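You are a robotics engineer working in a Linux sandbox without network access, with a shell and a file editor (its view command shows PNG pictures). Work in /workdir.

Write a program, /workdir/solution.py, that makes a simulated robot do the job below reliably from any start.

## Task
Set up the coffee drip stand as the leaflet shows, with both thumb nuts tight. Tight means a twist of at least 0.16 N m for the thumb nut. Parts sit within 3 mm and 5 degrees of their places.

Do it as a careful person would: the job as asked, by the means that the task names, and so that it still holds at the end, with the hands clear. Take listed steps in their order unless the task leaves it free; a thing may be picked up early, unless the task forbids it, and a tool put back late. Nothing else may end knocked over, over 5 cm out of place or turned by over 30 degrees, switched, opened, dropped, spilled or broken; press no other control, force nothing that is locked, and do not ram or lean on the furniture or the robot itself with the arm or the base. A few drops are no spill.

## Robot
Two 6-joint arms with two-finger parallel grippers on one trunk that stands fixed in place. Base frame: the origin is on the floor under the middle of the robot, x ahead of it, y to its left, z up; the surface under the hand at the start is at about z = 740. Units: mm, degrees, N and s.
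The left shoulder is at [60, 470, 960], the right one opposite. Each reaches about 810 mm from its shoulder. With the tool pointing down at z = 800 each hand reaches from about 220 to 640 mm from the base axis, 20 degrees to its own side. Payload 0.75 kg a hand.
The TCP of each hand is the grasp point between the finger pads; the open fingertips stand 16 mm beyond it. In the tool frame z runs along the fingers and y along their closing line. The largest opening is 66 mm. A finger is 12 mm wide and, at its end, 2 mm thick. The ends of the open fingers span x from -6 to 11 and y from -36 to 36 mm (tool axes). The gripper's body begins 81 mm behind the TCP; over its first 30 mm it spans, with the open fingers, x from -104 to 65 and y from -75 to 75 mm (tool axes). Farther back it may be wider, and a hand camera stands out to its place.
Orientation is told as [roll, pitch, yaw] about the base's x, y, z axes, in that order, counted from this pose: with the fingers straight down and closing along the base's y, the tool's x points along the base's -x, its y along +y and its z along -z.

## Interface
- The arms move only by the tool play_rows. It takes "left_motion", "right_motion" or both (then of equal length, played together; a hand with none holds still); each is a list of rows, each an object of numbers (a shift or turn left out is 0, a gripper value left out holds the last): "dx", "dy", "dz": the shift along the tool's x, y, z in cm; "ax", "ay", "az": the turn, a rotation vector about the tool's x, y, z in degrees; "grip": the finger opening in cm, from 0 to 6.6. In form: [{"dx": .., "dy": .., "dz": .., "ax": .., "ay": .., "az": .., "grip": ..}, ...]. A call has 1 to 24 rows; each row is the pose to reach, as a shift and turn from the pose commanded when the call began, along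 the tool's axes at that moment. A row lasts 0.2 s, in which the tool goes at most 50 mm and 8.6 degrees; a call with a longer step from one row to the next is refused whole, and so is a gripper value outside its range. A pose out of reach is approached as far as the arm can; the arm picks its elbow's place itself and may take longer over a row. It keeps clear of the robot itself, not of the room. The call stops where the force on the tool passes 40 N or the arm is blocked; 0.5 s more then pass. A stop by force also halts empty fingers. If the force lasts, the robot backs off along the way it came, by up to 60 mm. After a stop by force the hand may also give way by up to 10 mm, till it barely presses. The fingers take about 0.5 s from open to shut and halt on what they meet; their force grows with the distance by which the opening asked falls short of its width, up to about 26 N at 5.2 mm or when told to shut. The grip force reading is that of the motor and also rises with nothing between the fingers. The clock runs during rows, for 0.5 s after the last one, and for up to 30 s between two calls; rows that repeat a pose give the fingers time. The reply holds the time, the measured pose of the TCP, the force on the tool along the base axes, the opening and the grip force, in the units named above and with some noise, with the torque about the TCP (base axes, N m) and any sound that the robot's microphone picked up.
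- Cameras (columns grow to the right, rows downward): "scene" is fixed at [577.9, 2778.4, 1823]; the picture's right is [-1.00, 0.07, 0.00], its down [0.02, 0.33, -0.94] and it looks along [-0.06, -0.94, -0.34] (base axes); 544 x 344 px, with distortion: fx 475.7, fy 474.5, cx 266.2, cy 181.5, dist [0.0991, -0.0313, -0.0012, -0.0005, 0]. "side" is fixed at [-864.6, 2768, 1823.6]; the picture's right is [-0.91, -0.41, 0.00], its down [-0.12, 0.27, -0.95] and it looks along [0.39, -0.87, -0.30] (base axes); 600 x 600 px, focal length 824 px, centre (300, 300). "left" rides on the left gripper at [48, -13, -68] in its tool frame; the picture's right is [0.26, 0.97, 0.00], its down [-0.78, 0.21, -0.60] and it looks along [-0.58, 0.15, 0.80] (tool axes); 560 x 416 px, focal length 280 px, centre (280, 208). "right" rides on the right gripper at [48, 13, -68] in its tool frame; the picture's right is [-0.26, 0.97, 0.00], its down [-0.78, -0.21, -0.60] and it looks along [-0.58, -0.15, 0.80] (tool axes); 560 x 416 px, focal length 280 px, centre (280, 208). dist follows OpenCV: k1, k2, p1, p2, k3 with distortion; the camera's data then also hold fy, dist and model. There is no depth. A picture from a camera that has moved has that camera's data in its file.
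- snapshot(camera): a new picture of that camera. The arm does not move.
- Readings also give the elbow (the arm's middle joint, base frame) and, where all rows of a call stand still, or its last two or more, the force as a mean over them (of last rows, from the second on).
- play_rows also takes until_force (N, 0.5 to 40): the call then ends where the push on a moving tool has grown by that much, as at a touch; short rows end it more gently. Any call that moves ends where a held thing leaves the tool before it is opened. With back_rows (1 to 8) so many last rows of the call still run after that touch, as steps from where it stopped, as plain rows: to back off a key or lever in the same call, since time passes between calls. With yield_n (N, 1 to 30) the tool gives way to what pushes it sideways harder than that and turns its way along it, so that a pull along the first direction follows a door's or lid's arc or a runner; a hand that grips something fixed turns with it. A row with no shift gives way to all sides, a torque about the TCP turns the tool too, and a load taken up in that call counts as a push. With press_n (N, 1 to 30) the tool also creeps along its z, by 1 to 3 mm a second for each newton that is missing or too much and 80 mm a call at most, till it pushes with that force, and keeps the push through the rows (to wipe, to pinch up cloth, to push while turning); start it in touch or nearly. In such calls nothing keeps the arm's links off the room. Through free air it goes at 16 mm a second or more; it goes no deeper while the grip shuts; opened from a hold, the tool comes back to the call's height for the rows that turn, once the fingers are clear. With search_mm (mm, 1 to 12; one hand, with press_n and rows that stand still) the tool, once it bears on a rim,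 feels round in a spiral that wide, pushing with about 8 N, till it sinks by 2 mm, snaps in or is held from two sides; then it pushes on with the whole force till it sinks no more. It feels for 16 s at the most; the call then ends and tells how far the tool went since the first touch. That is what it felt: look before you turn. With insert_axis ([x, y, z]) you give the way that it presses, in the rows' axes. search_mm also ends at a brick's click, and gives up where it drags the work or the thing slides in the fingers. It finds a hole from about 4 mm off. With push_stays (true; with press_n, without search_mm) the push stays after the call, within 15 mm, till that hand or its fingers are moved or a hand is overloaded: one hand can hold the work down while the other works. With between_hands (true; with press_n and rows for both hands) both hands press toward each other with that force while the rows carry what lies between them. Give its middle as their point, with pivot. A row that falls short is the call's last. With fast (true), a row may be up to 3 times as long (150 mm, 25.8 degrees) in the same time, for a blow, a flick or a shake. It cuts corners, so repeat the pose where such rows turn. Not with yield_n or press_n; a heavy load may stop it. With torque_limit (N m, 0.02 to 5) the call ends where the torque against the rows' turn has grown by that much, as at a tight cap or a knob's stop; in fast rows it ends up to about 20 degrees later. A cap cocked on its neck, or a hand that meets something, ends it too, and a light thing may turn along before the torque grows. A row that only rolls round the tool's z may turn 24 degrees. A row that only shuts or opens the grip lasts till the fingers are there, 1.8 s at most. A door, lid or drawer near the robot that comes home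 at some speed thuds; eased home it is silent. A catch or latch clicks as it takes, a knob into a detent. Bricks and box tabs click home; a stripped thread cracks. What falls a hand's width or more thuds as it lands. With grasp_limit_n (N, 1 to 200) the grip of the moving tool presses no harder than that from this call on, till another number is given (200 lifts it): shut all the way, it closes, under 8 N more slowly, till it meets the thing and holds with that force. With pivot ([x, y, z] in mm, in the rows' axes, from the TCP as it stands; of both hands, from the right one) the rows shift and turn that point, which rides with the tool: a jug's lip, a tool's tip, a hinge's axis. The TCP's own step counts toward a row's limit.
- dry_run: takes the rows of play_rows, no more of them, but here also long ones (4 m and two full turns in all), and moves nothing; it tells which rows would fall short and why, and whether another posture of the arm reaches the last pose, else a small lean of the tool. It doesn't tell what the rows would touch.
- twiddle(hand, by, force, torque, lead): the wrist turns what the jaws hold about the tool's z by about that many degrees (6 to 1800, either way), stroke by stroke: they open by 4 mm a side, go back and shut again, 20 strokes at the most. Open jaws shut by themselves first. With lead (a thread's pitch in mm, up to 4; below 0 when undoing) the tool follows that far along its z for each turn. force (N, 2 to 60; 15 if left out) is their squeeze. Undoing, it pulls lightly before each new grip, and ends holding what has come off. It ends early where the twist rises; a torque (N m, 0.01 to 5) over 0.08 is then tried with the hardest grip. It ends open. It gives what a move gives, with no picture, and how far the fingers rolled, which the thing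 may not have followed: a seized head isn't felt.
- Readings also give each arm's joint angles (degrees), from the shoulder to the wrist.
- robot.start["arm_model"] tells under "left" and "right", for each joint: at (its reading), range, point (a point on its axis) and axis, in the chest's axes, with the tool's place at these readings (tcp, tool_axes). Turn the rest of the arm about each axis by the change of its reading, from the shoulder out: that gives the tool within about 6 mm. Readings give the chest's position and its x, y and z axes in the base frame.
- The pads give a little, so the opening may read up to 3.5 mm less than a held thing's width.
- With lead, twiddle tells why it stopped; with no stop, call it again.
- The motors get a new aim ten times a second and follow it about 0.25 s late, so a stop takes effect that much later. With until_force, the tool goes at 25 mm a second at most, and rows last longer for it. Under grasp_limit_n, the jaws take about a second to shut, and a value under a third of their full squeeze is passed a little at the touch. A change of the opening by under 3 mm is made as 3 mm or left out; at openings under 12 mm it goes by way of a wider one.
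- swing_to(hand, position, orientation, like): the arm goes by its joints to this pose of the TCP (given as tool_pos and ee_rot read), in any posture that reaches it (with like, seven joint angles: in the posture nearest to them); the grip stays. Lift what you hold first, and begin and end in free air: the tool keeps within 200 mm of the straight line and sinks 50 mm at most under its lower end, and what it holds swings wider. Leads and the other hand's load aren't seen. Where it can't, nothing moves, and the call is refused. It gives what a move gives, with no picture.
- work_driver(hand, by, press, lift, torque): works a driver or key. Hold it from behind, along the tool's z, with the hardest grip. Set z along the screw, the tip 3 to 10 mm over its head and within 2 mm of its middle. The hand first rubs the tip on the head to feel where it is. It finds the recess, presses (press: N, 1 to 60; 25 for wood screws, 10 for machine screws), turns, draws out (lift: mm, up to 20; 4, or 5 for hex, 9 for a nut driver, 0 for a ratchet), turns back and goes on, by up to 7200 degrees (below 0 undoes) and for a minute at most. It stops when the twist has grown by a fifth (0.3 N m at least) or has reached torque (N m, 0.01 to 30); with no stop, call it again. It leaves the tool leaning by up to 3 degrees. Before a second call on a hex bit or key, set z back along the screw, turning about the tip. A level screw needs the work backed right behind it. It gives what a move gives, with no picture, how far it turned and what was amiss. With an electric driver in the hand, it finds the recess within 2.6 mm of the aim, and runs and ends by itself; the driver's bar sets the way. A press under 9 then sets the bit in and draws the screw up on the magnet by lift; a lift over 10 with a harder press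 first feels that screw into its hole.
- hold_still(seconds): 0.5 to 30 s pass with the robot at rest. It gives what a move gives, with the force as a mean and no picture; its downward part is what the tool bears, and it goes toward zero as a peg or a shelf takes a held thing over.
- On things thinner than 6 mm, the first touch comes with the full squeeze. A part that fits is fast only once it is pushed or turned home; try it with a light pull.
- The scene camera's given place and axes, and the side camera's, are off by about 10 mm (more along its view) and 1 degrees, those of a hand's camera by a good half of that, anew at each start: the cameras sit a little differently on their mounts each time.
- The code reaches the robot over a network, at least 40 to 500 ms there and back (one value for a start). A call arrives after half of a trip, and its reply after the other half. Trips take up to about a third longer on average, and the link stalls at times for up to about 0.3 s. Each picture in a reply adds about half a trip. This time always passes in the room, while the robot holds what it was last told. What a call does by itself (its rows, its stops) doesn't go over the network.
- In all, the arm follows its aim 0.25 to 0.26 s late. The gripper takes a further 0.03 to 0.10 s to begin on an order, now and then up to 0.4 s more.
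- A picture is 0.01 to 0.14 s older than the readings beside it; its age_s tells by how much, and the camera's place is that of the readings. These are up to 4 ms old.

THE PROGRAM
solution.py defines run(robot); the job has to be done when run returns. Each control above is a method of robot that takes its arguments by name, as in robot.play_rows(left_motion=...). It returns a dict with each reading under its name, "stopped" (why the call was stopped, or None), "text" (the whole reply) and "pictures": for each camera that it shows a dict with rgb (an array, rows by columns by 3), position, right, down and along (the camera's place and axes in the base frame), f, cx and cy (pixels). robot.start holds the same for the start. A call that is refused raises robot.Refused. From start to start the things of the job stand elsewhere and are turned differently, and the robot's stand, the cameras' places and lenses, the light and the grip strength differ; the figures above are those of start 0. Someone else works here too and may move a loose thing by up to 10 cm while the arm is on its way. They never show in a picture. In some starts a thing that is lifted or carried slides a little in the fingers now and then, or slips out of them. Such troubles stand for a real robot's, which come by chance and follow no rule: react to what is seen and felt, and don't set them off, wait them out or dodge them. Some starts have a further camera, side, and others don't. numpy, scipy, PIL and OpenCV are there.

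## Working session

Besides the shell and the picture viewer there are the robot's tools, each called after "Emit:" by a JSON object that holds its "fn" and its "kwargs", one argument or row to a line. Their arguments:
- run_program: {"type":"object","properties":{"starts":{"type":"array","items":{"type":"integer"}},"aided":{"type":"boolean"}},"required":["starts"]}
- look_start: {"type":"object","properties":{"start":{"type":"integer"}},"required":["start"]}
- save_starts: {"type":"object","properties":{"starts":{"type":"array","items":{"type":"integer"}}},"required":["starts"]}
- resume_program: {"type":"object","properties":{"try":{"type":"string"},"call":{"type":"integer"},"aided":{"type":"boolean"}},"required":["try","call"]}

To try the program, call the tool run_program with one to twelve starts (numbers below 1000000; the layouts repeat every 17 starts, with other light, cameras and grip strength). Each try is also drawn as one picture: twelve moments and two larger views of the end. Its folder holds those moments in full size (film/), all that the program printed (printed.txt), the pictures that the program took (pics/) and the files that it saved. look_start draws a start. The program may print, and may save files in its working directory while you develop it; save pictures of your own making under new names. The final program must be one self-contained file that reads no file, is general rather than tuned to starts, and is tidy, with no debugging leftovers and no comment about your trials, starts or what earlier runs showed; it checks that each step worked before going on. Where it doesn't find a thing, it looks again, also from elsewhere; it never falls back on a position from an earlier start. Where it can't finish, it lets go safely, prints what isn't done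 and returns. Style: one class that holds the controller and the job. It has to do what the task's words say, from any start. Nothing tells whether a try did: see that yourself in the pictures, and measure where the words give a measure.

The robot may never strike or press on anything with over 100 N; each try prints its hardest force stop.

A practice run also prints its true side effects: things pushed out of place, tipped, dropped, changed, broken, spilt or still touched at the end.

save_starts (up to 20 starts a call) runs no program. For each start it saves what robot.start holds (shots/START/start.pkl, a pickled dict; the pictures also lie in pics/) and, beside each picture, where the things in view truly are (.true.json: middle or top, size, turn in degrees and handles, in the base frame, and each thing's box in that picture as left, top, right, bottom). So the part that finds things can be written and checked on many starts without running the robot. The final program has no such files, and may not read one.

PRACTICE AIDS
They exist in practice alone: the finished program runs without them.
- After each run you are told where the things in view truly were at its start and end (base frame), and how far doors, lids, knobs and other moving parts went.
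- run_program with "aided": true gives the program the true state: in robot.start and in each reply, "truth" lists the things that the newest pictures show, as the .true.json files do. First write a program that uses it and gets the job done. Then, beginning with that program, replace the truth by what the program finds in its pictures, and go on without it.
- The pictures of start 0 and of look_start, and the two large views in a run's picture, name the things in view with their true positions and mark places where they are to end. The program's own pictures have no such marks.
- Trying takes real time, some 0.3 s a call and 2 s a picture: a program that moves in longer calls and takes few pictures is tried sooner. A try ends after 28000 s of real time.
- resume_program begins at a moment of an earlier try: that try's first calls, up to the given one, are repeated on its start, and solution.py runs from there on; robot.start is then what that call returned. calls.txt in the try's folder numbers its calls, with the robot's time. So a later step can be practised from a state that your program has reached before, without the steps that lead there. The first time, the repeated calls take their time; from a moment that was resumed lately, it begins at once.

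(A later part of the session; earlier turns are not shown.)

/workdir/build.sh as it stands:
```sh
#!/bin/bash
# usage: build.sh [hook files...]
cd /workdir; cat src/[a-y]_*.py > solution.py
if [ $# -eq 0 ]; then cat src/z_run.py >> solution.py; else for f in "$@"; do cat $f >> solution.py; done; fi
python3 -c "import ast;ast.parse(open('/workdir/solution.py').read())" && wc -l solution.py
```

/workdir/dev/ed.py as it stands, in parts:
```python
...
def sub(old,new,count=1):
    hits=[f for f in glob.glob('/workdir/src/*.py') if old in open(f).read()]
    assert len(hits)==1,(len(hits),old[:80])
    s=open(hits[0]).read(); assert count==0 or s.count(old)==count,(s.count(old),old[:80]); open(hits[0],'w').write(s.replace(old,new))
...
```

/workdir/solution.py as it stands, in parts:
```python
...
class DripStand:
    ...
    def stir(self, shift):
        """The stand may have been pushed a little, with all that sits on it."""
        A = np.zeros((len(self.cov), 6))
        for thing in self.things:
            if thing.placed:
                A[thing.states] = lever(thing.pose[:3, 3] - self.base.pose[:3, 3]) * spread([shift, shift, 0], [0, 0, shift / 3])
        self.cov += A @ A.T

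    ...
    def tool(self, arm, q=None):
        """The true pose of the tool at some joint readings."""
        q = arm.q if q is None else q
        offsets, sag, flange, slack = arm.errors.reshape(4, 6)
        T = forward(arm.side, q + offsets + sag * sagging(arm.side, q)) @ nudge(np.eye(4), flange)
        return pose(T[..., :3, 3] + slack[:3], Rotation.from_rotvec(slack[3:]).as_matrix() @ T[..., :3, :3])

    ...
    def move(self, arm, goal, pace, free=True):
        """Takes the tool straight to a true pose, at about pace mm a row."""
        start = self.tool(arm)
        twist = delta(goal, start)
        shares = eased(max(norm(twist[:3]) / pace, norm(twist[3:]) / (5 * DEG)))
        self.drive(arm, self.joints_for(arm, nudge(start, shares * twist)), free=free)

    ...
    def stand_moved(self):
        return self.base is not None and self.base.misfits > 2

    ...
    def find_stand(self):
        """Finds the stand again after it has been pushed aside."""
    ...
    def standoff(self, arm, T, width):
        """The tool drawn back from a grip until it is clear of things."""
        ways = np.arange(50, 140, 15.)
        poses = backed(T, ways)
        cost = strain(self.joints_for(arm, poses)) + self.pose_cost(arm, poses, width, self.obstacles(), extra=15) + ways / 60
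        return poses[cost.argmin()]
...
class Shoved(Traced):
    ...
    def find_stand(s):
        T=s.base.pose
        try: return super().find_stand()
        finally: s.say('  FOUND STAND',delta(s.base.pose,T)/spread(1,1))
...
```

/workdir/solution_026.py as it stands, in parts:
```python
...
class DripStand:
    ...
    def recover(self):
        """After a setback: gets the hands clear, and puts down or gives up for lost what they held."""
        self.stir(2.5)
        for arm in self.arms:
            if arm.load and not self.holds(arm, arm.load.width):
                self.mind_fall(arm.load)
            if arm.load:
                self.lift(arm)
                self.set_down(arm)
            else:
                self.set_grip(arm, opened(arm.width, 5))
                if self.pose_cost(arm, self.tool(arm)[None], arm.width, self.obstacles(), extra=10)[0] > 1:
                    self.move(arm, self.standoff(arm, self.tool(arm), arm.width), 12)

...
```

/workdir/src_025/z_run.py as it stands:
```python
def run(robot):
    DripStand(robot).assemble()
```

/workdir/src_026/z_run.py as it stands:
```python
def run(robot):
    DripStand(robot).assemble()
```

```bash
cd /workdir && cat src/i_survey.py src/l_handling.py
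```

```text
    # ------------------------------------------------------------ finding things

    def best_views(self, views, shape, T):
        """The three views that show a pose best, and how much of it they show together."""
        spots = carry(T, shape.points[::8])
        seen = [project(view.lens, view.camera, spots) for view in views]
        shares = np.array([((depth > 15) & uncovered(view, pixels)).mean() for view, (pixels, depth) in zip(views, seen)])
        best = np.argsort(shares ** 3 / [norm(spots[0] - view.camera[:3, 3]) ** 2 for view in views])[:-4:-1]
        return [views[k] for k in best], shares[best].sum()

    def fit_guess(self, shape, T, views, others, patches):
        """Fits a part from a rough guess of its pose. The quality is marked down for wrong colours, scant sight and lack of a footing."""
        for size in (4, 1.5):
            about = swaying(shape, T, size)
            fit = align([(view, view.camera) for view in views[:1 if shape.radius > 90 else 3]], others + [(shape, T)], len(others), about @ about.T)
            T = fit.pose
            if fit.quality < .15:
                break
        fit.quality = (fit.quality - .3 * ramp(backing(patches, shape, T)[1], .25, .05)) * (fit.count > 15)
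        if self.base:
            gap = abs(gaps([(FIXTURES, self.board), *others], carry(T, shape.points), 40).min()) - shape.radius / 20
            on_counter = carry(inv(self.board) @ T, shape.middle)[X] > COUNTER_EDGE
            fit.quality *= ramp(self.best_views(views, shape, T)[1], .4, .8) * ramp(gap, 14, 5) * on_counter
        fit.shape, fit.merit = shape, (fit.quality - .3 - .05 * (tilt_of(T) > 150 * DEG)) * np.sqrt(fit.count)
        return fit

    def fit_best(self, groups, views, others):
        """The best fit from groups of guesses about one part, each a shape and its poses."""
        shape, T = groups[0][0], groups[0][1][0]
        views = self.best_views(views, shape, T)[0]
        patches = [colour_patch(view, others, carry(T, shape.middle), 1.25 * shape.radius + 20) for view in views]
        starts = [sorted(((*backing(patches, shape, T), shape, T) for T in poses), key=lambda start: -start[0]) for shape, poses in groups]
        starts.sort(key=lambda group: -group[0][0])
        fits = [self.fit_guess(shape, T, views, others, patches) for group in starts for total, mean, shape, T in group[:2]
                if total > .55 * starts[0][0][0] and mean > .05]
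        if starts[0][0][1] > 0 and all(fit.quality < CLEAR_FIT for fit in fits):
            fits += [self.fit_guess(shape, climb(patches, shape, T), views, others, patches) for (*_, shape, T), *_ in starts[:3]]
        best = max(fits, key=lambda fit: fit.merit, default=Record(quality=0))
        if .3 < best.quality < CLEAR_FIT and shape.radius < 20:
            fits = [self.fit_guess(shape, T, views, others, patches) for T in tumbled(shape, best.pose)]
            best = max(best, *fits, key=lambda fit: fit.merit)
        return best

    def guesses_at(self, kind, key, point, yaw):
        """All the ways in which a part may rest on what lies under a point."""
        eye = point + 50 * UP
        floor = eye[Z] - min(trace(self.obstacles(), eye, -UP[None])[0][0], 150)
        tilts = (0, 18, *RESTS[kind]) if kind in RESTS else (0, 10, 25) if self.base else (0,)
        return ([(SHAPES[kind], guesses(SHAPES[kind], key, tilt, point, yaw, floor)) for tilt in tilts]
                + [(IN_HOLDER[kind], guesses(IN_HOLDER[kind], key, 0, point, yaw, floor)) for name in IN_HOLDER if name == kind])

    def find(self, kind, views, count=1, hints=(), least=GOOD_FIT):
        """Fits of parts of a kind that the views show and the map lacks, best first. Hints are poses to try as well."""
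        shape, known, fits, found = SHAPES[kind], self.bodies(), [], []
        weights = [unexplained(view, known, GUISES[kind][0].colour) for view in views]
        levels = [(WORKTOP, BOARD_Z)] + [(ON_BRIDGE, bridge.pose[Z, 3] + 12) for bridge in self.parts('bridge') if bridge.placed]
        for region, level in levels:
            for guise in GUISES[kind]:
                for score, point, yaw in colour_seeds(guise, views, weights, self.board[:2, 3], region, level, count + 3):
                    clear = [(fit.shape, fit.pose) for fit in fits if fit.quality > CLEAR_FIT]
                    if score > .1 and len(clear) < count:
                        fits.append(self.fit_best(self.guesses_at(kind, guise.key, point, yaw), views, known + clear))
        fits += [self.fit_best([(shape, [T])], views, known) for T in hints]
        for fit in sorted((fit for fit in fits if fit.quality > least), key=lambda fit: -fit.quality):
            taken = [other.pose for other in found + self.parts(kind)]
            if all(norm((fit.pose - T)[:3] @ [*shape.middle, 1]) > 1.4 * shape.high[X] for T in taken):
                found.append(fit)
        return found[:count]

    def view_of(self, arm, point, heading, distance=340, slant=0):
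        """Takes a picture of a point from above, as nearly along a heading, from a distance and at a slant as there is room for."""
        lean, aside, farther = np.reshape(np.meshgrid(range(-5, 60, 5), range(-60, 61, 20), (0, 40, 80, 130)), (3, -1))
        T = viewing_pose(arm.mount, np.array(point, float), distance + farther, (heading + aside) * DEG, lean * DEG)
        cost = strain(self.joints_for(arm, T)) + self.pose_cost(arm, T, OPEN, self.obstacles(), extra=20)
        if np.isfinite(cost.min()):
            self.travel(arm, T[(cost + ((lean - slant) / 20) ** 2 + (aside / 10) ** 2 + farther / 15).argmin()], OPEN)
        return self.snap(arm)

    def glance(self, place, aside, distance, slant=0):
        """Takes a picture of a place with the nearer hand, and corrects the map by it."""
        arm = self.arms[int(place[Y] < 0)]
        self.park(self.other(arm))
        x, y, _ = place - shoulder(arm.side)
        view = self.view_of(arm, place, np.arctan2(y, x) / DEG + aside + self.dice.uniform(-20, 20), distance, slant)
        self.absorb(view)
        return view

    def look(self, arm, suspect=None):
        """Takes a picture and corrects the map by it. Gives how well the suspect fits, or None if it is out of view."""
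        view = self.snap(arm)
        fits = self.absorb(view, suspect=suspect)
        for thing in self.loose_parts():
            if id(thing) in fits and not thing.holder and self.prominence(view, thing) > .06:
                thing.misfits = (thing.misfits + 1) * (fits[id(thing)] < .25)
        frame = [fits[id(thing)] for thing in self.things if thing.placed and thing.kind in ('base', 'bridge') and id(thing) in fits]
        if frame:
            self.base.misfits = (self.base.misfits + 1) * (max(frame) < .3)
        return fits.get(id(suspect))

    def first_views(self, arm):
        """Looks at the middle of the counter until the camera's place on the hand and the stand's base are known."""
        views = []
        for x, y, heading in ((510, -20, -25), (400, 50, -5), (560, 120, 0), (480, -90, -40), (620, 0, -30)):
            views.append(self.view_of(arm, [x, y * arm.side, BOARD_Z], heading * arm.side))
            if len(views) > 1:
                arm.mount, quality = fit_mount(views, arm.mount)
                for view in views:
                    self.absorb(view, [])
                    for fit in [] if self.things else self.find('base', [view]):
                        if fit.quality > .55:
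                            self.base = self.add_thing('base', pose([*fit.pose[:2, 3], BOARD_Z]), spread([12, 12, .3], [.02, .02, 1.5]))
                if self.things and quality > .65:
                    break
        if not self.things:
            raise RuntimeError("the stand's base is not in sight")
        for view in views:
            self.absorb(view)
        self.board = self.base.pose
        return views

    def survey(self):
        """Maps the base and all loose parts. Those that lean are marked for a closer look."""
        views = []
        for arm in self.arms:
            self.park(arm)
        for arm in self.arms:
            views += self.first_views(arm)
            for x, y, heading in SIGHTS:
                views.append(self.view_of(arm, carry(self.base.pose, np.array([x, y * arm.side, 0])), heading * arm.side))
                self.absorb(views[-1])
            self.park(arm)
        self.board = self.base.pose
        for kind in COUNTS:
            self.adopt(kind, self.find(kind, views, self.missing(kind)), views)
        for thing in self.loose_parts():
            thing.misfits = 2 * (tilt_of(thing.pose) > 8 * DEG)

    def parts(self, kind):
        return [thing for thing in self.things if thing.kind == kind]

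    def examine(self, kind, T):
        """Looks at a likely part closely from several sides, a small one also aslant, and adds it to the map if it is there."""
        shape = SHAPES[kind]
        views = [self.glance(carry(T, shape.middle), aside, 160 + 1.5 * shape.radius, 12 * abs(aside) / shape.radius) for aside in (-40, 0, 40)]
        self.adopt(kind, self.find(kind, views, 1, [T]), views)

    def seek(self, kind, hints=()):
        """Looks for the parts of a kind that the map lacks: where one was last, then all over the counter."""
        places, views = [carry(self.board, np.array([x, y * side, 0])) for side in (1, -1) for x, y, _ in [*SIGHTS, (-120, 40, 0)]], []
        if kind in self.lost:
            near, hints = carry(self.lost[kind], SHAPES[kind].middle), [self.lost[kind], *hints]
            places = [near, near, *sorted(places, key=lambda place: norm(place - near))]
        for place in places:
            if self.missing(kind):
                views.append(self.glance(place, 0, 300))
                for fit in self.find(kind, views[-3:], self.missing(kind), hints, .3):
                    self.examine(kind, fit.pose)
        self.lost.pop(kind, None)

    def missing(self, kind):
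        return COUNTS[kind] - len(self.parts(kind))

    def review(self):
        """Finds again what has been lost, and what the pictures no longer show where the map has it."""
        for kind in list(self.lost):
            self.seek(kind)
        for thing in self.loose_parts():
            if thing.misfits > 1:
                self.forget(thing)
                self.seek(thing.kind)

    def stand_moved(self):
        return self.base is not None and self.base.misfits > 2

    def fit_stand(self, view, T):
        """Fits the base from a rough guess of its pose, taking along all that sits on it."""
        for size in (10, 2):
            push = T @ inv(self.base.pose)
            bodies = [(thing.shape, push @ thing.pose if thing.placed else thing.pose) for thing in self.things]
            fit = align([(view, view.camera)], bodies, 0, np.diag((size * spread([1, 1, .1], [.03, .03, .4])) ** 2))
            T = fit.pose
        return fit

    def find_stand(self):
        """Finds the stand again after it has been pushed aside."""
        for aside in (0, -30, 30):
            view = self.glance(self.base.pose[:3, 3], aside, 340)
            fits = [self.fit_stand(view, nudge(self.base.pose, draw * spread([14, 14, 0], [0, 0, 7]))) for draw in DRAWS[:10]]
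            best = max(fits, key=lambda fit: fit.quality * (fit.count > 150))
            if best.quality > .45 and best.count > 150:
                push = shifted(levelled(best.pose), (BOARD_Z - best.pose[Z, 3]) * UP) @ inv(self.base.pose)
                for thing in self.things:
                    thing.pose = push @ thing.pose if thing.placed else thing.pose
                self.base.misfits = 0
                self.stir(4)
                return self.absorb(view)
        raise RuntimeError('the stand is not where it was')

    def adopt(self, kind, fits, views):
        """Adds parts to the map, with what they stand in."""
        things = [self.add_thing(kind, fit.pose, spread(4, 4)) for fit in fits]
        for thing, fit in zip(things, fits):
            if fit.shape is not thing.shape and len(self.parts(HOLDERS[kind])) < COUNTS[kind]:
                holder = self.add_thing(HOLDERS[kind], fit.pose, spread(20, 20))
                self.pin(holder, fit.pose, spread(.6, [.6, .6, 2]), thing)
        for view in views:
            self.absorb(view, things)
        for thing in things:
            self.bed(thing)
        return things

    def bed(self, thing):
        """Takes in that a part on the board, away from its edges, lies in one of its ways of resting."""
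        tilt, hinge = tilt_of(thing.pose), unit(np.cross(UP, thing.pose[:3, Z]))
        miss = min((rest * DEG - tilt for rest in (0, *RESTS.get(thing.kind, ()))), key=abs)
        middle = pose(carry(thing.pose, thing.shape.middle))
        T = nudge(middle, np.r_[0, 0, 0, miss * hinge]) @ inv(middle) @ thing.pose
        height = carry(T, thing.shape.points)[:, Z].min() - BOARD_Z - RAILS[Z] * (thing.kind == 'bridge')
        inside = beyond_board(carry(inv(self.board), middle[:3, 3])) < -6
        if inside and abs(height) < 10 and abs(miss) < np.clip(320 / thing.shape.radius, 5, 20) * DEG:
            self.pin(thing, shifted(T, -height * UP), spread([1e3, 1e3, .3], [.4, .4, 1e3]), self.base)

    # ------------------------------------------------------------ taking and putting

    def reach_for(self, arm, thing, grip, width, room):
        """Brings the open fingers round a part, looking at it on the way."""
        self.park(self.other(arm))
        self.tried = thing.pose @ grip
        self.travel(arm, self.standoff(arm, self.tried, opened(width, room)), opened(width, room))
        for way in (22, 0):
            if not thing.placed:
                self.loosen(thing, spread(.5, 1))
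            quality = self.look(arm, thing)
            if quality is not None and quality < GOOD_FIT - .08 * min(self.setbacks, 2) - .1 * (way == 0) and not thing.placed:
                self.forget(thing)
                raise RuntimeError('the %s is not where it was' % thing.kind)
            T = thing.pose @ grip
            if self.blocked(arm, thing, T, width, room):
                raise RuntimeError('the grip on the %s is blocked' % thing.kind)
            self.settle(arm, backed(T, way), 3 if way else 1)
        if norm(delta(T, self.tool(arm))[:3]) > 4.5 + self.setbacks:
            raise RuntimeError('the fingers are held up at the %s' % thing.kind)

    def holds(self, arm, width):
        return max(width - 6, 1) < arm.width < width + 4

    def centre(self, thing, grip):
        """Takes in that the closing fingers have centred a part and turned it square to their pads."""
        self.loosen(thing, spread([.7, 2, .7], 3))
        A, information = np.zeros((6, len(self.cov))), np.diag(spread([1e3, .5, 1e3], [2.5, 1e3, 1.5]) ** -2)
        A[:, thing.states] = lever(-thing.pose[:3, 3])
        self.correct(A, information, information @ delta(np.eye(4), thing.pose @ grip))

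    def take(self, plan):
        arm, thing = plan.arm, plan.thing
< truncated lines 256-275 >
...m, arm.load)

    def way_in(self, arm, seat):
        """The cost of seating the load as it is held, the turn of its symmetry for that, and the height for letting go."""
        thing, spins, choices = arm.load, GRIPS[arm.load.kind].spins, []
        for drop, more in self.drops(seat):
            T = shifted(self.seat_pose(seat), drop * UP) @ spins @ inv(thing.pose)
            costs = np.minimum(self.holding_costs(arm, thing, T, arm.width, 3.5), self.holding_costs(arm, thing, T, arm.width, 3.5, chosen=True) + 12)
            choices += [(cost + more, turned_by, drop) for cost, turned_by in zip(costs, spins)]
        return min(choices, key=lambda choice: choice[0])

    def put(self, arm, seat):
        """Seats the load, lets go and checks the result."""
        thing, helper = arm.load, self.other(arm)
        self.check_load(arm)

        def goal(height):
            return shifted(self.seat_pose(seat) @ turned_by, height * UP) @ inv(thing.pose)

        for attempt in range(3):
            cost, turned_by, drop = self.way_in(arm, seat)
            if not np.isfinite(cost):
                raise RuntimeError('the %s cannot be seated as it is held' % thing.kind)
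            self.tried = goal(drop)
            if norm(delta(goal(seat.depth + 15), self.tool(arm)) / spread(40, 15)) > 1:
                self.park(helper)
                self.travel(arm, goal(seat.depth + 28))
            self.settle(arm, goal(seat.depth + 15), 4)
            self.check_load(arm)
            self.watch(helper, thing, seat, goal(drop), .35 if seat.final else 2.5)
            if seat.final and self.stand_moved():
                raise RuntimeError('the stand has moved')
            if not self.blocked(arm, thing, goal(drop), arm.width, 3.5):
                self.settle(arm, goal(seat.depth + 5), max(.8, seat.room / 2))
                if self.work_in(arm, seat, goal, drop):
                    break
            self.move(arm, shifted(self.tool(arm), (seat.depth + 15 - self.off_seat(thing, seat)[Z]) * UP), 8, free=False)
            self.loosen(thing, 2 * IN_HAND)
            self.stir(1.5)
        else:
            raise RuntimeError('the %s does not go in' % thing.kind)
        if 1.1 < seat.room < 5:
            self.settle(arm, shifted(goal(drop), self.evening_out(seat)), .8, free=False)
        self.release(arm, seat, drop)
        if seat.final:
            self.confirm(arm, thing, seat)

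    def evening_out(self, seat):
        """A shift within a seat that halves how far the seat is off its place over the base."""
        x, y, _ = carry(inv(self.base.pose), self.seat_pose(seat)[:3, 3])
        return self.base.pose[:3, :2] @ np.clip(np.array([-x, CUP_Y * round(y / CUP_Y) - y]) / 2, -seat.room / 2, seat.room / 2)

    def rub(self, arm, goal, radius):
        """Presses toward a tool pose, going round it in a level circle on the way. A long load is also wagged."""
        if radius:
            angles = np.linspace(0, 4 * np.pi, 25)
            reach = radius * np.minimum(1, np.minimum(angles, angles[::-1]) / 1.5)
            middle = pose(self.where(arm.load)[:3, 3])
            wag = middle @ spin(reach * np.sin(1.5 * angles) * (arm.load.shape.radius > 90) / 140) @ inv(middle)
            self.drive(arm, self.joints_for(arm, np.r_[shifted(wag @ goal, reach[:, None] * turn(Z, angles)[..., X] + UP), [goal]]), free=False)
            self.stir(.15 * radius)
        else:
            self.move(arm, goal, 4, free=False)

    def work_in(self, arm, seat, goal, floor):
        """Lowers the load into its seat. Where it is held up, it is rubbed round in growing circles."""
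        radius, aside, height = 0, np.zeros(3), self.off_seat(arm.load, seat)[Z]
        while radius < 5:
            before = min(height, seat.depth)
            self.rub(arm, shifted(goal(max(before - 8, floor - 2.5)), aside), radius)
            off = self.off_seat(arm.load, seat)
            height = off[Z]
            if height < floor + max(1.3, seat.depth / 12) + 3 * (floor > 0 or not seat.final):
                return True
            if height < seat.depth - 3:
                aside = (off - np.clip(off, -seat.room, seat.room)) * [1, 1, 0]
            radius = 0 if height < before - 2.5 else radius + 1.5
        return False

    def release(self, arm, seat, drop):
        """Lets go of the load and draws back. The load should come to rest upright; if it was let go leaning, it has to be found again."""
        thing, width = arm.load, opened(arm.width, 4)
        self.set_grip(arm, width)
        if tilt_of(seat.attitude):
            self.forget(thing)
        else:
            self.hand_over(thing, None)
            self.loosen(thing, spread([.5 + drop / 10, .5 + drop / 10, 3 + drop], [2, 2, .5]))
            rest = shifted(levelled(thing.pose), -self.off_seat(thing, seat)[Z] * UP)
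            self.pin(thing, rest, spread([1e3, 1e3, .6], [.6, .6, 1e3]), seat.supports[0])
        self.move(arm, self.standoff(arm, self.tool(arm), width), 12)

    def sits(self, thing, seat):
        """Whether the map has a part in its seat. A narrow seat sets the place by itself; in a wide one it has to be met.

        A nut may lean on its stud: turning sets it straight, whereas lifting it might pull the post out."""
        off, allowed, grace = self.off_seat(thing, seat), 3, .2 * self.setbacks
        if seat.room > 2.5:
            off, allowed = off - self.evening_out(seat), 1.5 if seat.kind == self.seats[-1].kind else 2
        upright = tilt_of(thing.pose) < (15 if thing.kind == 'nut' else 4) * DEG
        return upright and norm(off[:2]) < allowed + grace and abs(off[Z]) < 2.4 + grace

    def confirm(self, arm, thing, seat):
        """Checks by sight that a part sits in its seat, from new places while there is doubt."""
        quality = max(self.look(eye, thing) or 0 for eye in (arm, self.other(arm)))
        for eye, enough in ((arm, CLEAR_FIT), (self.other(arm), .5), (arm, GOOD_FIT)):
            if quality > enough and self.sits(thing, seat):
                break
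            self.loosen(thing, spread(1, 1))
            self.park(self.other(eye))
            T, _ = self.vantage(eye, thing, seat, self.tool(self.other(eye)))
            if T is not None:
                self.travel(eye, T, OPEN)
                quality = max(quality, self.look(eye, thing) or 0)
        if quality < .25 and not thing.placed:
            self.forget(thing)
            raise RuntimeError('the %s is not in its seat' % thing.kind)
        if not self.sits(thing, seat):
            raise RuntimeError('the %s sits askew' % thing.kind)
        thing.placed, seat.part = True, thing
        rest = shifted(levelled(thing.pose), -self.off_seat(thing, seat))
        self.pin(thing, rest, spread([seat.room, seat.room, .6], [.6, .6, 1e3]), seat.supports[0])

    # ------------------------------------------------------------ screwing

    def strokes_for(self, nut, seat):
        """The arm that turns a nut best, and its grips on the nut from the start of a stroke to its end."""
        grips, lengths = GRIPS['nut'], np.arange(1, 11)
        costs = self.grip_costs(nut, self.seat_pose(seat), 6, [grips.cost < 4] * 2) + grips.cost[:, None]
        worst = np.maximum.accumulate([np.roll(costs, k, -1) for k in (0, *lengths)])[1:] + (40 / lengths)[:, None, None, None]
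        if not np.isfinite(worst.min()):
            raise RuntimeError('no hand can turn the nut')
        k, a, g, s = np.unravel_index(worst.argmin(), worst.shape)
        return self.arms[a], spin((s - np.arange(2 * lengths[k] + 1) / 2) * 2 * np.pi / len(grips.spins)) @ grips.pose[g]

    def stroke(self, arm, seat, grips):
        """Turns the nut once and goes back with open fingers. Gives the angle and whether the twist stopped it."""
        nut, width = seat.part, GRIPS['nut'].width[0]
        axis = pose(nut.pose[:3, 3], self.seat_pose(seat)[:3, :3])
        self.settle(arm, axis @ grips[0], 1.6)
        self.set_grip(arm, 0)
        if not self.holds(arm, width):
            raise RuntimeError('the fingers missed the nut')
        start = self.tool(arm)
        ran = self.drive(arm, self.joints_for(arm, shifted(axis, -1.5 * UP) @ grips[1:]), free=False, torque_limit=TWIST)
        angle = -delta(self.tool(arm), start)[5]
        self.set_grip(arm, opened(width, 6))
        nut.pose = shifted(nut.pose, -UP * min(PITCH * angle / (2 * np.pi), max(self.off_seat(nut, seat)[Z], 0)))
        self.loosen(nut, spread([.1, .1, .2], 0))
        passed = np.argmin(norm((axis @ grips)[:, :3, Y] - self.tool(arm)[:3, Y]))
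        self.drive(arm, self.joints_for(arm, axis @ grips[passed::-1]))
        return angle, not ran

    def tighten(self, seat):
        """Runs a nut down its stud until the twist has stopped three strokes in close succession."""
        nut, turned = seat.part, 0
        arm, grips = self.strokes_for(nut, seat)
        grip = inv(pose(R=nut.pose[:3, :3])) @ pose(R=self.seat_pose(seat)[:3, :3]) @ grips[0]
        self.reach_for(arm, nut, grip, GRIPS['nut'].width[0], 6)
        while seat.stops < 2.2:
            angle, stopped = self.stroke(arm, seat, grips[:9] if seat.stops else grips)
            seat.stops = seat.stops + 1 if stopped else max(seat.stops - .25, 0)
            turned += angle
            if turned > 2 * np.pi * (RUN + 3) / PITCH:
                raise RuntimeError('the nut does not tighten')
        self.move(arm, self.standoff(arm, self.tool(arm), arm.width), 12)
        self.stir(2)
        self.loosen(nut, spread([.2, .2, 2], 0))
        self.confirm(arm, nut, seat)
        seat.tight = True

    # ------------------------------------------------------------ the job

    def recover(self):
        """After a setback: gets the hands clear, puts down or gives up for lost what they held, and minds a pushed stand."""
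        self.stir(2.5)
        for arm in self.arms:
            if arm.load and not self.holds(arm, arm.load.width):
                self.mind_fall(arm.load)
            if arm.load:
                self.lift(arm)
                self.set_down(arm)
            else:
                self.set_grip(arm, opened(arm.width, 5))
                if self.pose_cost(arm, self.tool(arm)[None], arm.width, self.obstacles(), extra=10)[0] > 1:
                    self.move(arm, self.standoff(arm, self.tool(arm), arm.width), 12)
        if self.stand_moved():
            self.find_stand()

    def mind_fall(self, thing):
        """A part that has fallen is to be sought, and the beakers that it may have knocked are to be checked again."""
        self.forget(thing)
        for seat in self.seats:
            if seat.kind == 'beaker' and seat.part and norm((seat.part.pose - thing.pose)[:2, 3]) < thing.shape.radius + 60:
                self.loosen(seat.part, spread(2, 2))
                seat.part.placed, seat.part = False, None

    def set_down(self, arm):
        """Puts the load on a free spot: upright if that can be done, else leaning as it is held."""
        spots, W = self.free_spots(arm.load, 60), self.where(arm.load)
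        if all(np.isinf(self.way_in(arm, spot)[0]) for spot in spots):
            for spot in spots:
                spot.drop = 15
                lean_on(spot, arm.load.shape, (inv(levelled(W)) @ W)[:3, :3])
        self.put(arm, min(spots, key=lambda spot: self.way_in(arm, spot)[0]))

    def persist(self, step, done, tries, needed=True):
        """Repeats a step until its aim is reached, getting clear after each setback."""
        self.setbacks, self.shunned = 0, []
        for _ in range(tries):
            try:
                if self.trouble:
                    self.recover()
                self.trouble = None
                if done():
                    return
                step()
            except self.mishaps as error:
                self.setbacks, self.trouble = self.setbacks + 1, error
                self.shunned += [] if self.tried is None else [self.tried]
                self.report(error)
            self.tried = None
        if needed and not done():
            raise RuntimeError(self.trouble or 'too many moves were needed')

    def report(self, trouble):
        print('setback:', trouble)

    def carry_out(self, plan):
        if np.isinf(plan.cost):
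            self.forget(plan.thing)
            raise RuntimeError('no grip takes the %s to its place' % plan.thing.kind)
        self.take(plan)
        self.put(plan.arm, plan.seat)

    def shut_in(self):
        return [thing for thing in self.loose_parts() if thing.shape.radius < 90 and behind_stand(inv(self.board) @ thing.pose)]

    def prepare(self):
        """Completes the map, and brings forward a part that the stand would shut in."""
        self.review()
        for kind in COUNTS:
            self.seek(kind)
        for thing in self.shut_in()[:1]:
            self.carry_out(self.plans_aside(thing)[0])

    def prepared(self):
        return not (self.shut_in() or any(map(self.missing, COUNTS)) or any(thing.misfits > 1 for thing in self.loose_parts()))

    def empty_seats(self):
        """The empty seats of the earliest step that has any."""
        empty = [seat for seat in self.seats if not seat.part]
        return [seat for seat in empty if seat.kind == empty[0].kind]

    def fit_next(self):
        """Brings a part nearer to an empty seat, or only checks it if it seems to sit there already."""
        seats = self.empty_seats()
        kind = seats[0].kind
        self.seek(kind, [self.seat_pose(seat) for seat in seats])
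        self.review()
        for thing in self.parts(kind):
            for seat in seats:
                if not thing.placed and self.sits(thing, seat):
                    return self.confirm(self.arms[int(thing.pose[Y, 3] < 0)], thing, seat)
        self.carry_out(self.plan(kind, seats))

    def do_step(self, kind):
        seats = self.seats_for(kind)
        self.seats += seats
        self.persist(self.fit_next, lambda: not self.empty_seats(), 9 + 4 * len(seats))
        for seat in seats if kind == 'nut' else []:
            seat.place, seat.stops, seat.tight = seat.place - RUN * UP, 0, False
            self.persist(lambda: self.tighten(seat), lambda: seat.tight, 5)

    def let_go(self):
        """Leaves both hands empty and clear of the work, as far as that can be done."""
        for step in (self.recover, self.recover, *(lambda arm=arm: self.park(arm) for arm in self.arms)):
            try:
                step()
            except self.mishaps as error:
                self.report(error)

    def assemble(self):
        left = list(STEPS)
        try:
            self.persist(self.survey, lambda: len(self.things) > 1, 3)
            self.persist(self.prepare, self.prepared, 7, needed=False)
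            while left:
                self.do_step(left[0])
                left.pop(0)
        except RuntimeError as error:
            print('Not done: %s. The reason: %s.' % (', '.join(left), error))
        self.let_go()
```

```bash
cd /workdir && cat src/g_filter.py src/f_class.py
```

```text
    # ------------------------------------------------------------ where things are

    def add_states(self, deviations):
        first = len(self.cov)
        self.cov = np.pad(self.cov, (0, len(deviations)))
        self.cov[first:, first:] = np.diag(deviations ** 2)
        return np.arange(first, len(self.cov))

    def add_thing(self, kind, T, deviations):
        thing = Record(kind=kind, shape=SHAPES[kind], pose=T, holder=None, states=self.add_states(deviations),
                       placed=kind == 'base', misfits=0)
        self.things.append(thing)
        return thing

    def reset(self, thing, T, deviations):
        """Forgets what was known of a thing's pose."""
        thing.pose = inv(self.tool(thing.holder)) @ T if thing.holder else T
        self.cov[thing.states] = self.cov[:, thing.states] = 0
        self.loosen(thing, deviations)

    def loosen(self, thing, deviations):
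        """A thing may have moved by so much: about its origin, or if it is held, about the grip and along the tool's axes."""
        A = lever(thing.pose[:3, 3] * bool(thing.holder)) * deviations
        self.cov[np.ix_(thing.states, thing.states)] += A @ A.T

    def stir(self, shift):
        """The stand may have been pushed a little, with all that sits on it."""
        A = np.zeros((len(self.cov), 6))
        for thing in self.things:
            if thing.placed:
                A[thing.states] = lever(thing.pose[:3, 3] - self.base.pose[:3, 3]) * spread([shift, shift, 0], [0, 0, shift / 3])
        self.cov += A @ A.T

    def forget(self, thing):
        """Takes a thing off the map. It is to be sought again, first where it would have come down."""
        self.hand_over(thing, None)
        self.things = [known for known in self.things if known is not thing]
        sunk = shifted(thing.pose, np.outer(np.arange(0, 400, 2.), -UP))
        self.lost[thing.kind] = sunk[np.argmax(gaps(self.obstacles(), carry(sunk, thing.shape.points[::4]), 2).min(1) < 1)]

    def tool(self, arm, q=None):
        """The true pose of the tool at some joint readings."""
        q = arm.q if q is None else q
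        offsets, sag, flange, slack = arm.errors.reshape(4, 6)
        T = forward(arm.side, q + offsets + sag * sagging(arm.side, q)) @ nudge(np.eye(4), flange)
        return pose(T[..., :3, 3] + slack[:3], Rotation.from_rotvec(slack[3:]).as_matrix() @ T[..., :3, :3])

    def joints_for(self, arm, T):
        """The joint readings at which the tool truly has these poses."""
        offsets, sag, flange, slack = arm.errors.reshape(4, 6)
        T = pose(T[..., :3, 3] - slack[:3], Rotation.from_rotvec(-slack[3:]).as_matrix() @ T[..., :3, :3])
        q = backward(arm.side, T @ inv(nudge(np.eye(4), flange))) - offsets
        return q - sag * sagging(arm.side, q)

    def where(self, thing):
        return self.tool(thing.holder) @ thing.pose if thing.holder else thing.pose

    def bodies(self):
        return [(thing.shape, self.where(thing)) for thing in self.things]

    def tool_sensitivity(self, arm, q, point):
        """How a point that rides on the tool moves with the filter's states."""
        T, J, A = self.tool(arm, q), jacobian(arm.side, q + arm.errors[:6]), np.zeros((6, len(self.cov)))
        A[:, arm.states] = lever(point - T[:3, 3]) @ np.c_[J, J * sagging(arm.side, q), axes_of(T), np.eye(6)]
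        return A

    def sensitivity(self, thing):
        """How a thing moves with the filter's states."""
        arm = thing.holder
        A = self.tool_sensitivity(arm, arm.q, self.where(thing)[:3, 3]) if arm else np.zeros((6, len(self.cov)))
        A[:, thing.states] = axes_of(self.tool(arm)) if arm else np.eye(6)
        return A

    def refresh_slack(self, arm, q):
        """The error that the arm's model leaves out is another one in another posture."""
        kept, states = .98 * np.exp(-norm(q - arm.seen_at) / (25 * DEG)), arm.states[18:]
        arm.errors[18:] *= kept
        arm.seen_at = q
        self.cov[states] *= kept
        self.cov[:, states] *= kept
        self.cov[states, states] += (1 - kept ** 2) * ARM_ERRORS[18:] ** 2

    def hand_over(self, thing, holder):
        """From now on the thing rides on this arm's tool, or with None stands by itself."""
        T, A, change = self.where(thing), self.sensitivity(thing), np.eye(len(self.cov))
        if holder:
            self.refresh_slack(holder, holder.q)
            A = axes_of(self.tool(holder)).T @ (A - self.tool_sensitivity(holder, holder.q, T[:3, 3]))
            T = inv(self.tool(holder)) @ T
            holder.load = thing
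        if thing.holder:
            thing.holder.load = None
        change[thing.states] = A
        self.cov = change @ self.cov @ change.T
        thing.pose, thing.holder = T, holder

    def gain(self, cov, A, information):
        """Kalman gain for a measurement of the twist A @ states, and the covariance after it."""
        gain = cov @ A.T @ np.linalg.inv(np.eye(6) + information @ A @ cov @ A.T)
        cov = cov - gain @ information @ A @ cov
        return gain, (cov + cov.T) / 2

    def correct(self, A, information, evidence):
        gain, self.cov = self.gain(self.cov, A, information)
        step = gain @ evidence
        for arm in self.arms:
            arm.errors += step[arm.states]
        for thing in self.things:
            thing.pose = nudge(thing.pose, step[thing.states])

    def pin(self, thing, T, deviations, support=None):
        """Takes in that a thing has about this pose, on a support or in the room."""
        A, information = self.sensitivity(thing), np.diag(deviations ** -2.)
        if support:
            A = A - lever(T[:3, 3] - support.pose[:3, 3]) @ self.sensitivity(support)
        self.correct(A, information, information @ delta(T, self.where(thing)))

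    def snap(self, arm):
        self.note(self.robot.hold_still(seconds=.5))
        view = develop(self.robot.snapshot(camera=arm.name)['pictures'][arm.name]['rgb'])
        view.arm, view.q, view.width, view.lens = arm, arm.q, arm.width, arm.lens
        other = self.other(arm)
        view.other_arm = arm_balls(other.side, self.tool(other), other.width)
        return view

    def camera(self, view):
        return self.tool(view.arm, view.q) @ view.arm.mount

    def absorb(self, view, only=None, suspect=None):
        """Corrects the map and the arm by a picture. Gives the quality of the fit of each thing that should show in it."""
        arm, fits = view.arm, {}
        view.free = finger_free(view.lens, arm.mount, view.width)
        cover_balls(view, self.camera(view), *view.other_arm[:2])
        self.refresh_slack(arm, view.q)
        view.small = halved(view)
        for thing in sorted(self.things if only is None else only, key=lambda thing: (thing is suspect, -self.prominence(view, thing))):
            fit, A = self.match(view, thing)
            doubted = thing is suspect and not thing.placed and fit.count > 12 and fit.quality < CLEAR_FIT
            too_faint = thing.kind == 'nut' and thing.holder is self.other(arm)
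            if doubted and not too_faint and self.follow(view, thing, fit.quality):
                fit, A = self.match(view, thing)
            if fit.count > 12:
                fits[id(thing)] = fit.quality
                if fit.quality > GOOD_FIT:
                    damping = np.linalg.inv(np.eye(6) + fit.information @ MODEL_ERROR)
                    self.correct(A, damping @ fit.information, damping @ fit.evidence)
        view.camera = self.camera(view)
        return fits

    def match(self, view, thing, T=None, cov=None):
        """Fits a thing in a view, from the map or from a guess. Gives the fit and how it depends on the filter's states."""
        k, bodies, camera = [known is thing for known in self.things].index(True), self.bodies(), self.camera(view)
        A = self.sensitivity(thing) - self.tool_sensitivity(view.arm, view.q, bodies[k][1][:3, 3])
        near = norm(carry(bodies[k][1], thing.shape.middle) - camera[:3, 3]) < (200 if thing.kind == 'nut' and not thing.holder else 125)
        if T is not None:
            bodies[k] = thing.shape, T
        return align([(view.small if near else view, camera)], bodies, k, A @ self.cov @ A.T + MODEL_ERROR if cov is None else cov), A

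    def follow(self, view, thing, quality):
        """Tries whether a thing has slid or tipped, and if the view says so, takes it there."""
        T, fits, size = self.where(thing), [], min(1, 60 / thing.shape.radius)
        frame = self.tool(thing.holder) if thing.holder else pose(carry(T, thing.shape.middle))
        freedom = IN_HAND if thing.holder else spread(1, 1.5)
        swings = (-80, -50, -25, 25, 50, 80) if thing.holder and thing.shape.radius < 35 else ()
        for scale, swing in [(2, 0), (6, 0)] + [(4, swing) for swing in swings]:
            start = frame @ pose(R=turn(Y, swing * DEG)) @ inv(frame) @ T
            grown = np.where(PINCHED & bool(thing.holder), 1, scale) * np.repeat([1, size], 3)
            about = lever(start[:3, 3] - frame[:3, 3]) @ axes_of(frame) * grown * freedom
            rough = self.match(view, thing, start, about @ about.T)[0]
            fits.append(self.match(view, thing, rough.pose, about @ about.T / 9)[0])
        best = max(fits, key=lambda fit: fit.quality * (fit.count > 12))
        if best.quality < max(quality + .2, .55):
            return False
        self.reset(thing, best.pose, 2 * freedom)
        return True

    def prominence(self, view, thing):
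        """How much of a thing should show in a view."""
        pixels, depth = project(view.lens, self.camera(view), carry(self.where(thing), thing.shape.points[::8]))
        return ((depth > 15) & uncovered(view, pixels)).mean() * thing.shape.radius / max(depth.mean(), 60)

# ---------------------------------------------------------------- the controller and the job

class DripStand:
    def __init__(self, robot):
        self.robot, self.things, self.seats, self.cov = robot, [], [], np.zeros((0, 0))
        self.base, self.board, self.dice = None, pose([500, 0, BOARD_Z]), np.random.default_rng(0)
        self.setbacks, self.trouble, self.lost, self.tried, self.shunned = 0, None, {}, None, []
        self.mishaps = RuntimeError, ValueError, IndexError, robot.Refused
        self.arms = [self.make_arm('left', 1), self.make_arm('right', -1)]
        self.note(robot.start)
        for arm in self.arms:
            arm.seen_at, arm.aim = arm.q, self.command_for(arm, arm.q)
            arm.doubt[:, 0, 0] += (.2 * DEG + PLAY) ** 2

    def make_arm(self, name, side):
        picture = self.robot.start['pictures'][name]
        mount = pose([47.4, -12.3 * side, -67.8], Rotation.from_euler('ZXZ', [-90 - 14.83 * side, 36.64, 180], True).as_matrix())
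        return Record(name=name, side=side, mount=mount, errors=np.zeros(24), states=self.add_states(ARM_ERRORS), load=None,
                      lens=Record(focal=picture['f'], centre=np.array([picture['cx'], picture['cy']]) - .5, size=picture['rgb'].shape[:2]),
                      play=PLAY, doubt=np.eye(2) * ((.05 * DEG + .2 * PLAY) ** 2)[:, None, None])

    def note(self, reply):
        self.reply = reply
        for arm in self.arms:
            arm.q, arm.width = read_joints(reply, arm.name, arm.side), reply[arm.name + '_width']
```

```bash
cd /workdir && sed -n 30,62p src/l_handling.py; cat dev/ed.py; cat dev/t24.py
```

```text
        self.correct(A, information, information @ delta(np.eye(4), thing.pose @ grip))

    def take(self, plan):
        arm, thing = plan.arm, plan.thing
        self.reach_for(arm, thing, plan.grip, plan.width, 7)
        self.set_grip(arm, 0)
        if not self.holds(arm, plan.width):
            self.loosen(thing, spread(3, 4))
            raise RuntimeError('the fingers missed the %s' % thing.kind)
        self.hand_over(thing, arm)
        thing.pose = inv(plan.held) @ plan.grip @ thing.pose
        self.centre(thing, plan.held)
        thing.width = arm.width
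        self.lift(arm)

    def lift(self, arm):
        self.move(arm, shifted(self.tool(arm), rise_of(arm.load.kind) * UP), 8)

    def check_load(self, arm):
        """Makes sure that the load is still in the fingers, and sees how it sits there."""
        if not self.holds(arm, arm.load.width):
            raise RuntimeError('the %s slipped' % arm.load.kind)
        self.loosen(arm.load, .3 * IN_HAND)
        self.look(arm, arm.load)

    def way_in(self, arm, seat):
        """The cost of seating the load as it is held, the turn of its symmetry for that, and the height for letting go."""
        thing, spins, choices = arm.load, GRIPS[arm.load.kind].spins, []
        for drop, more in self.drops(seat):
            T = shifted(self.seat_pose(seat), drop * UP) @ spins @ inv(thing.pose)
            costs = np.minimum(self.holding_costs(arm, thing, T, arm.width, 3.5), self.holding_costs(arm, thing, T, arm.width, 3.5, chosen=True) + 12)
            choices += [(cost + more, turned_by, drop) for cost, turned_by in zip(costs, spins)]
        return min(choices, key=lambda choice: choice[0])
import glob
def sub(old,new,count=1):
    hits=[f for f in glob.glob('/workdir/src/*.py') if old in open(f).read()]
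    assert len(hits)==1,(len(hits),old[:80])
    s=open(hits[0]).read(); assert count==0 or s.count(old)==count,(s.count(old),old[:80]); open(hits[0],'w').write(s.replace(old,new))
def redef(name,new):
    """replace a function or method by name"""
    import re
    for f in glob.glob('/workdir/src/*.py'):
        s=open(f).read(); m=re.search(r'^( *)def '+name+r'\(',s,re.M)
        if m:
            ind=len(m.group(1)); e=re.compile(r'\n\n*(?= {0,%d}\S)'%ind).search(s,m.end()); end=e.start() if e else len(s.rstrip('\n'))
            open(f,'w').write(s[:m.start()]+new.strip('\n')+s[end:] if new else s[:m.start()]+s[end:].lstrip('\n')); return
    raise KeyError(name)
exec(open('/workdir/dev/lib.py').read())
P='runs/026_start212/pics/'
def load(n,side,width):
    v=develop(np.array(Image.open(P+n+'.png').convert('RGB'))); c=json.load(open(P+n+'.json'))
    v.lens=Record(focal=c['f'],centre=np.array([c['cx'],c['cy']])-.5,size=(416,560)); v.width=width
    v.camera=pose(c['position'],np.array([c['right'],c['down'],c['along']]).T); return v
names=sorted(glob.glob(P+'*_left.png'))[1:4]
mount,q=fit_mount([load(os.path.basename(n)[:-4],1,66) for n in names],nominal(1)); print('mount',q)
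sh=SHAPES['post']
def fit(v,T,cov):
    v.free=finger_free(v.lens,mount,v.width); return align([(halved(v),mount)],[(sh,T)],0,cov)
a,b=load('342_left',1,14.5),load('347_left',1,14.5)
best=[]
G=GRIPS['post']
for lean in (7.5,15,22.5,30,37.5):
  for depth in (16,3.5):
    T=inv(hand_pose((0,0,112),0,lean*DEG)@pose([-.5,0,depth-TIP])); A=lever(T[:3,3])*IN_HAND*2
    f=fit(a,T,A@A.T); best.append((f.quality,lean,depth,f.pose))
best.sort(key=lambda x:-x[0]); print([x[:3] for x in best[:4]]); T0=best[0][3]
A=lever(T0[:3,3])*IN_HAND*.5; print('stale',fit(b,T0,A@A.T+MODEL_ERROR).quality)
for scale,sw in [(2,0),(6,0)]+[(4,s) for s in (-50,-30,-25,-15,15,25,30,50)]:
    S=pose(R=turn(Y,sw*DEG))@T0; grown=np.where(PINCHED,1,scale)*np.repeat([1,.78],3); A=lever(S[:3,3])*grown*IN_HAND
    f=fit(b,fit(b,S,A@A.T).pose,A@A.T/9); print(scale,sw,f'{f.quality:.2f} {f.count:.0f}',delta(f.pose,T0)/spread(1,1))
```

```bash
cd /workdir && cp -r src src_027 && cat > /tmp/e.py <<'EOF'
exec(open('dev/ed.py').read())
sub("""        if frame:
            self.base.misfits""","""        if frame and not self.stand_moved():
            self.base.misfits""")
sub('''"""After a setback: gets the hands clear, puts down or gives up for lost what they held, and minds a pushed stand."""''','''"""After a setback: gets the hands clear, and puts down or gives up for lost what they held."""''')
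sub("""                    self.move(arm, self.standoff(arm, self.tool(arm), arm.width), 12)
        if self.stand_moved():
            self.find_stand()
""","""                    self.move(arm, self.standoff(arm, self.tool(arm), arm.width), 12)
""")
sub("""                self.trouble = None
                if done():""","""                self.trouble = None
                if self.stand_moved():
                    self.find_stand()
                if done():""")
sub("""        swings = (-80, -50, -25, 25, 50, 80) if thing.holder and thing.shape.radius < 35 else ()
""","""        swings = () if not thing.holder else (-80, -50, -25, 25, 50, 80) if thing.shape.radius < 35 else (-22, 22)
""")
EOF
python3 /tmp/e.py && ./build.sh && diff solution_026.py solution.py
```

```text
2014 solution.py
1090c1090
<         swings = (-80, -50, -25, 25, 50, 80) if thing.holder and thing.shape.radius < 35 else ()
---
>         swings = () if not thing.holder else (-80, -50, -25, 25, 50, 80) if thing.shape.radius < 35 else (-22, 22)
1281a1282,1284
>         frame = [fits[id(thing)] for thing in self.things if thing.placed and thing.kind in ('base', 'bridge') and id(thing) in fits]
>         if frame and not self.stand_moved():
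>             self.base.misfits = (self.base.misfits + 1) * (max(frame) < .3)
1355a1359,1385
>     def stand_moved(self):
>         return self.base is not None and self.base.misfits > 2
> 
>     def fit_stand(self, view, T):
>         """Fits the base from a rough guess of its pose, taking along all that sits on it."""
>         for size in (10, 2):
>             push = T @ inv(self.base.pose)
>             bodies = [(thing.shape, push @ thing.pose if thing.placed else thing.pose) for thing in self.things]
>             fit = align([(view, view.camera)], bodies, 0, np.diag((size * spread([1, 1, .1], [.03, .03, .4])) ** 2))
>             T = fit.pose
>         return fit
> 
>     def find_stand(self):
>         """Finds the stand again after it has been pushed aside."""
>         for aside in (0, -30, 30):
>             view = self.glance(self.base.pose[:3, 3], aside, 340)
>             fits = [self.fit_stand(view, nudge(self.base.pose, draw * spread([14, 14, 0], [0, 0, 7]))) for draw in DRAWS[:10]]
>             best = max(fits, key=lambda fit: fit.quality * (fit.count > 150))
>             if best.quality > .45 and best.count > 150:
>                 push = shifted(levelled(best.pose), (BOARD_Z - best.pose[Z, 3]) * UP) @ inv(self.base.pose)
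>                 for thing in self.things:
>                     thing.pose = push @ thing.pose if thing.placed else thing.pose
>                 self.base.misfits = 0
>                 self.stir(4)
>                 return self.absorb(view)
>         raise RuntimeError('the stand is not where it was')
> 
1717a1748,1749
>             if seat.final and self.stand_moved():
>                 raise RuntimeError('the stand has moved')
1779c1811,1813
<         """Whether the map has a part in its seat. A narrow seat sets the place by itself; in a wide one it has to be met."""
---
>         """Whether the map has a part in its seat. A narrow seat sets the place by itself; in a wide one it has to be met.
> 
>         A nut may lean on its stud: turning sets it straight, whereas lifting it might pull the post out."""
1783c1817,1818
<         return norm(off[:2]) < allowed + grace and abs(off[Z]) < 2.4 + grace and tilt_of(thing.pose) < 4 * DEG
---
>         upright = tilt_of(thing.pose) < (15 if thing.kind == 'nut' else 4) * DEG
>         return upright and norm(off[:2]) < allowed + grace and abs(off[Z]) < 2.4 + grace
1894a1930,1931
>                 if self.stand_moved():
>                     self.find_stand()
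```

```bash
cd /workdir && cat > /tmp/e.py <<'EOF'
exec(open('dev/ed.py').read())
sub("""                self.base.misfits = 0
                self.stir(4)""","""                self.stir(4)""")
sub('''        """Finds the stand again after it has been pushed aside."""
''','''        """Finds the stand again after it has been pushed aside."""
        self.base.misfits = 0
''')
EOF
python3 /tmp/e.py && ./build.sh && cp solution.py solution_028.py && cp -r src src_028 && python3 -m pyflakes solution.py; grep -n -i -E "truth|open\(|start [0-9]|trial|debug|TODO" solution.py; tail -5 solution.py
```

```text
2014 solution.py
        self.let_go()


def run(robot):
    DripStand(robot).assemble()
python3.13: No module named pyflakes
```

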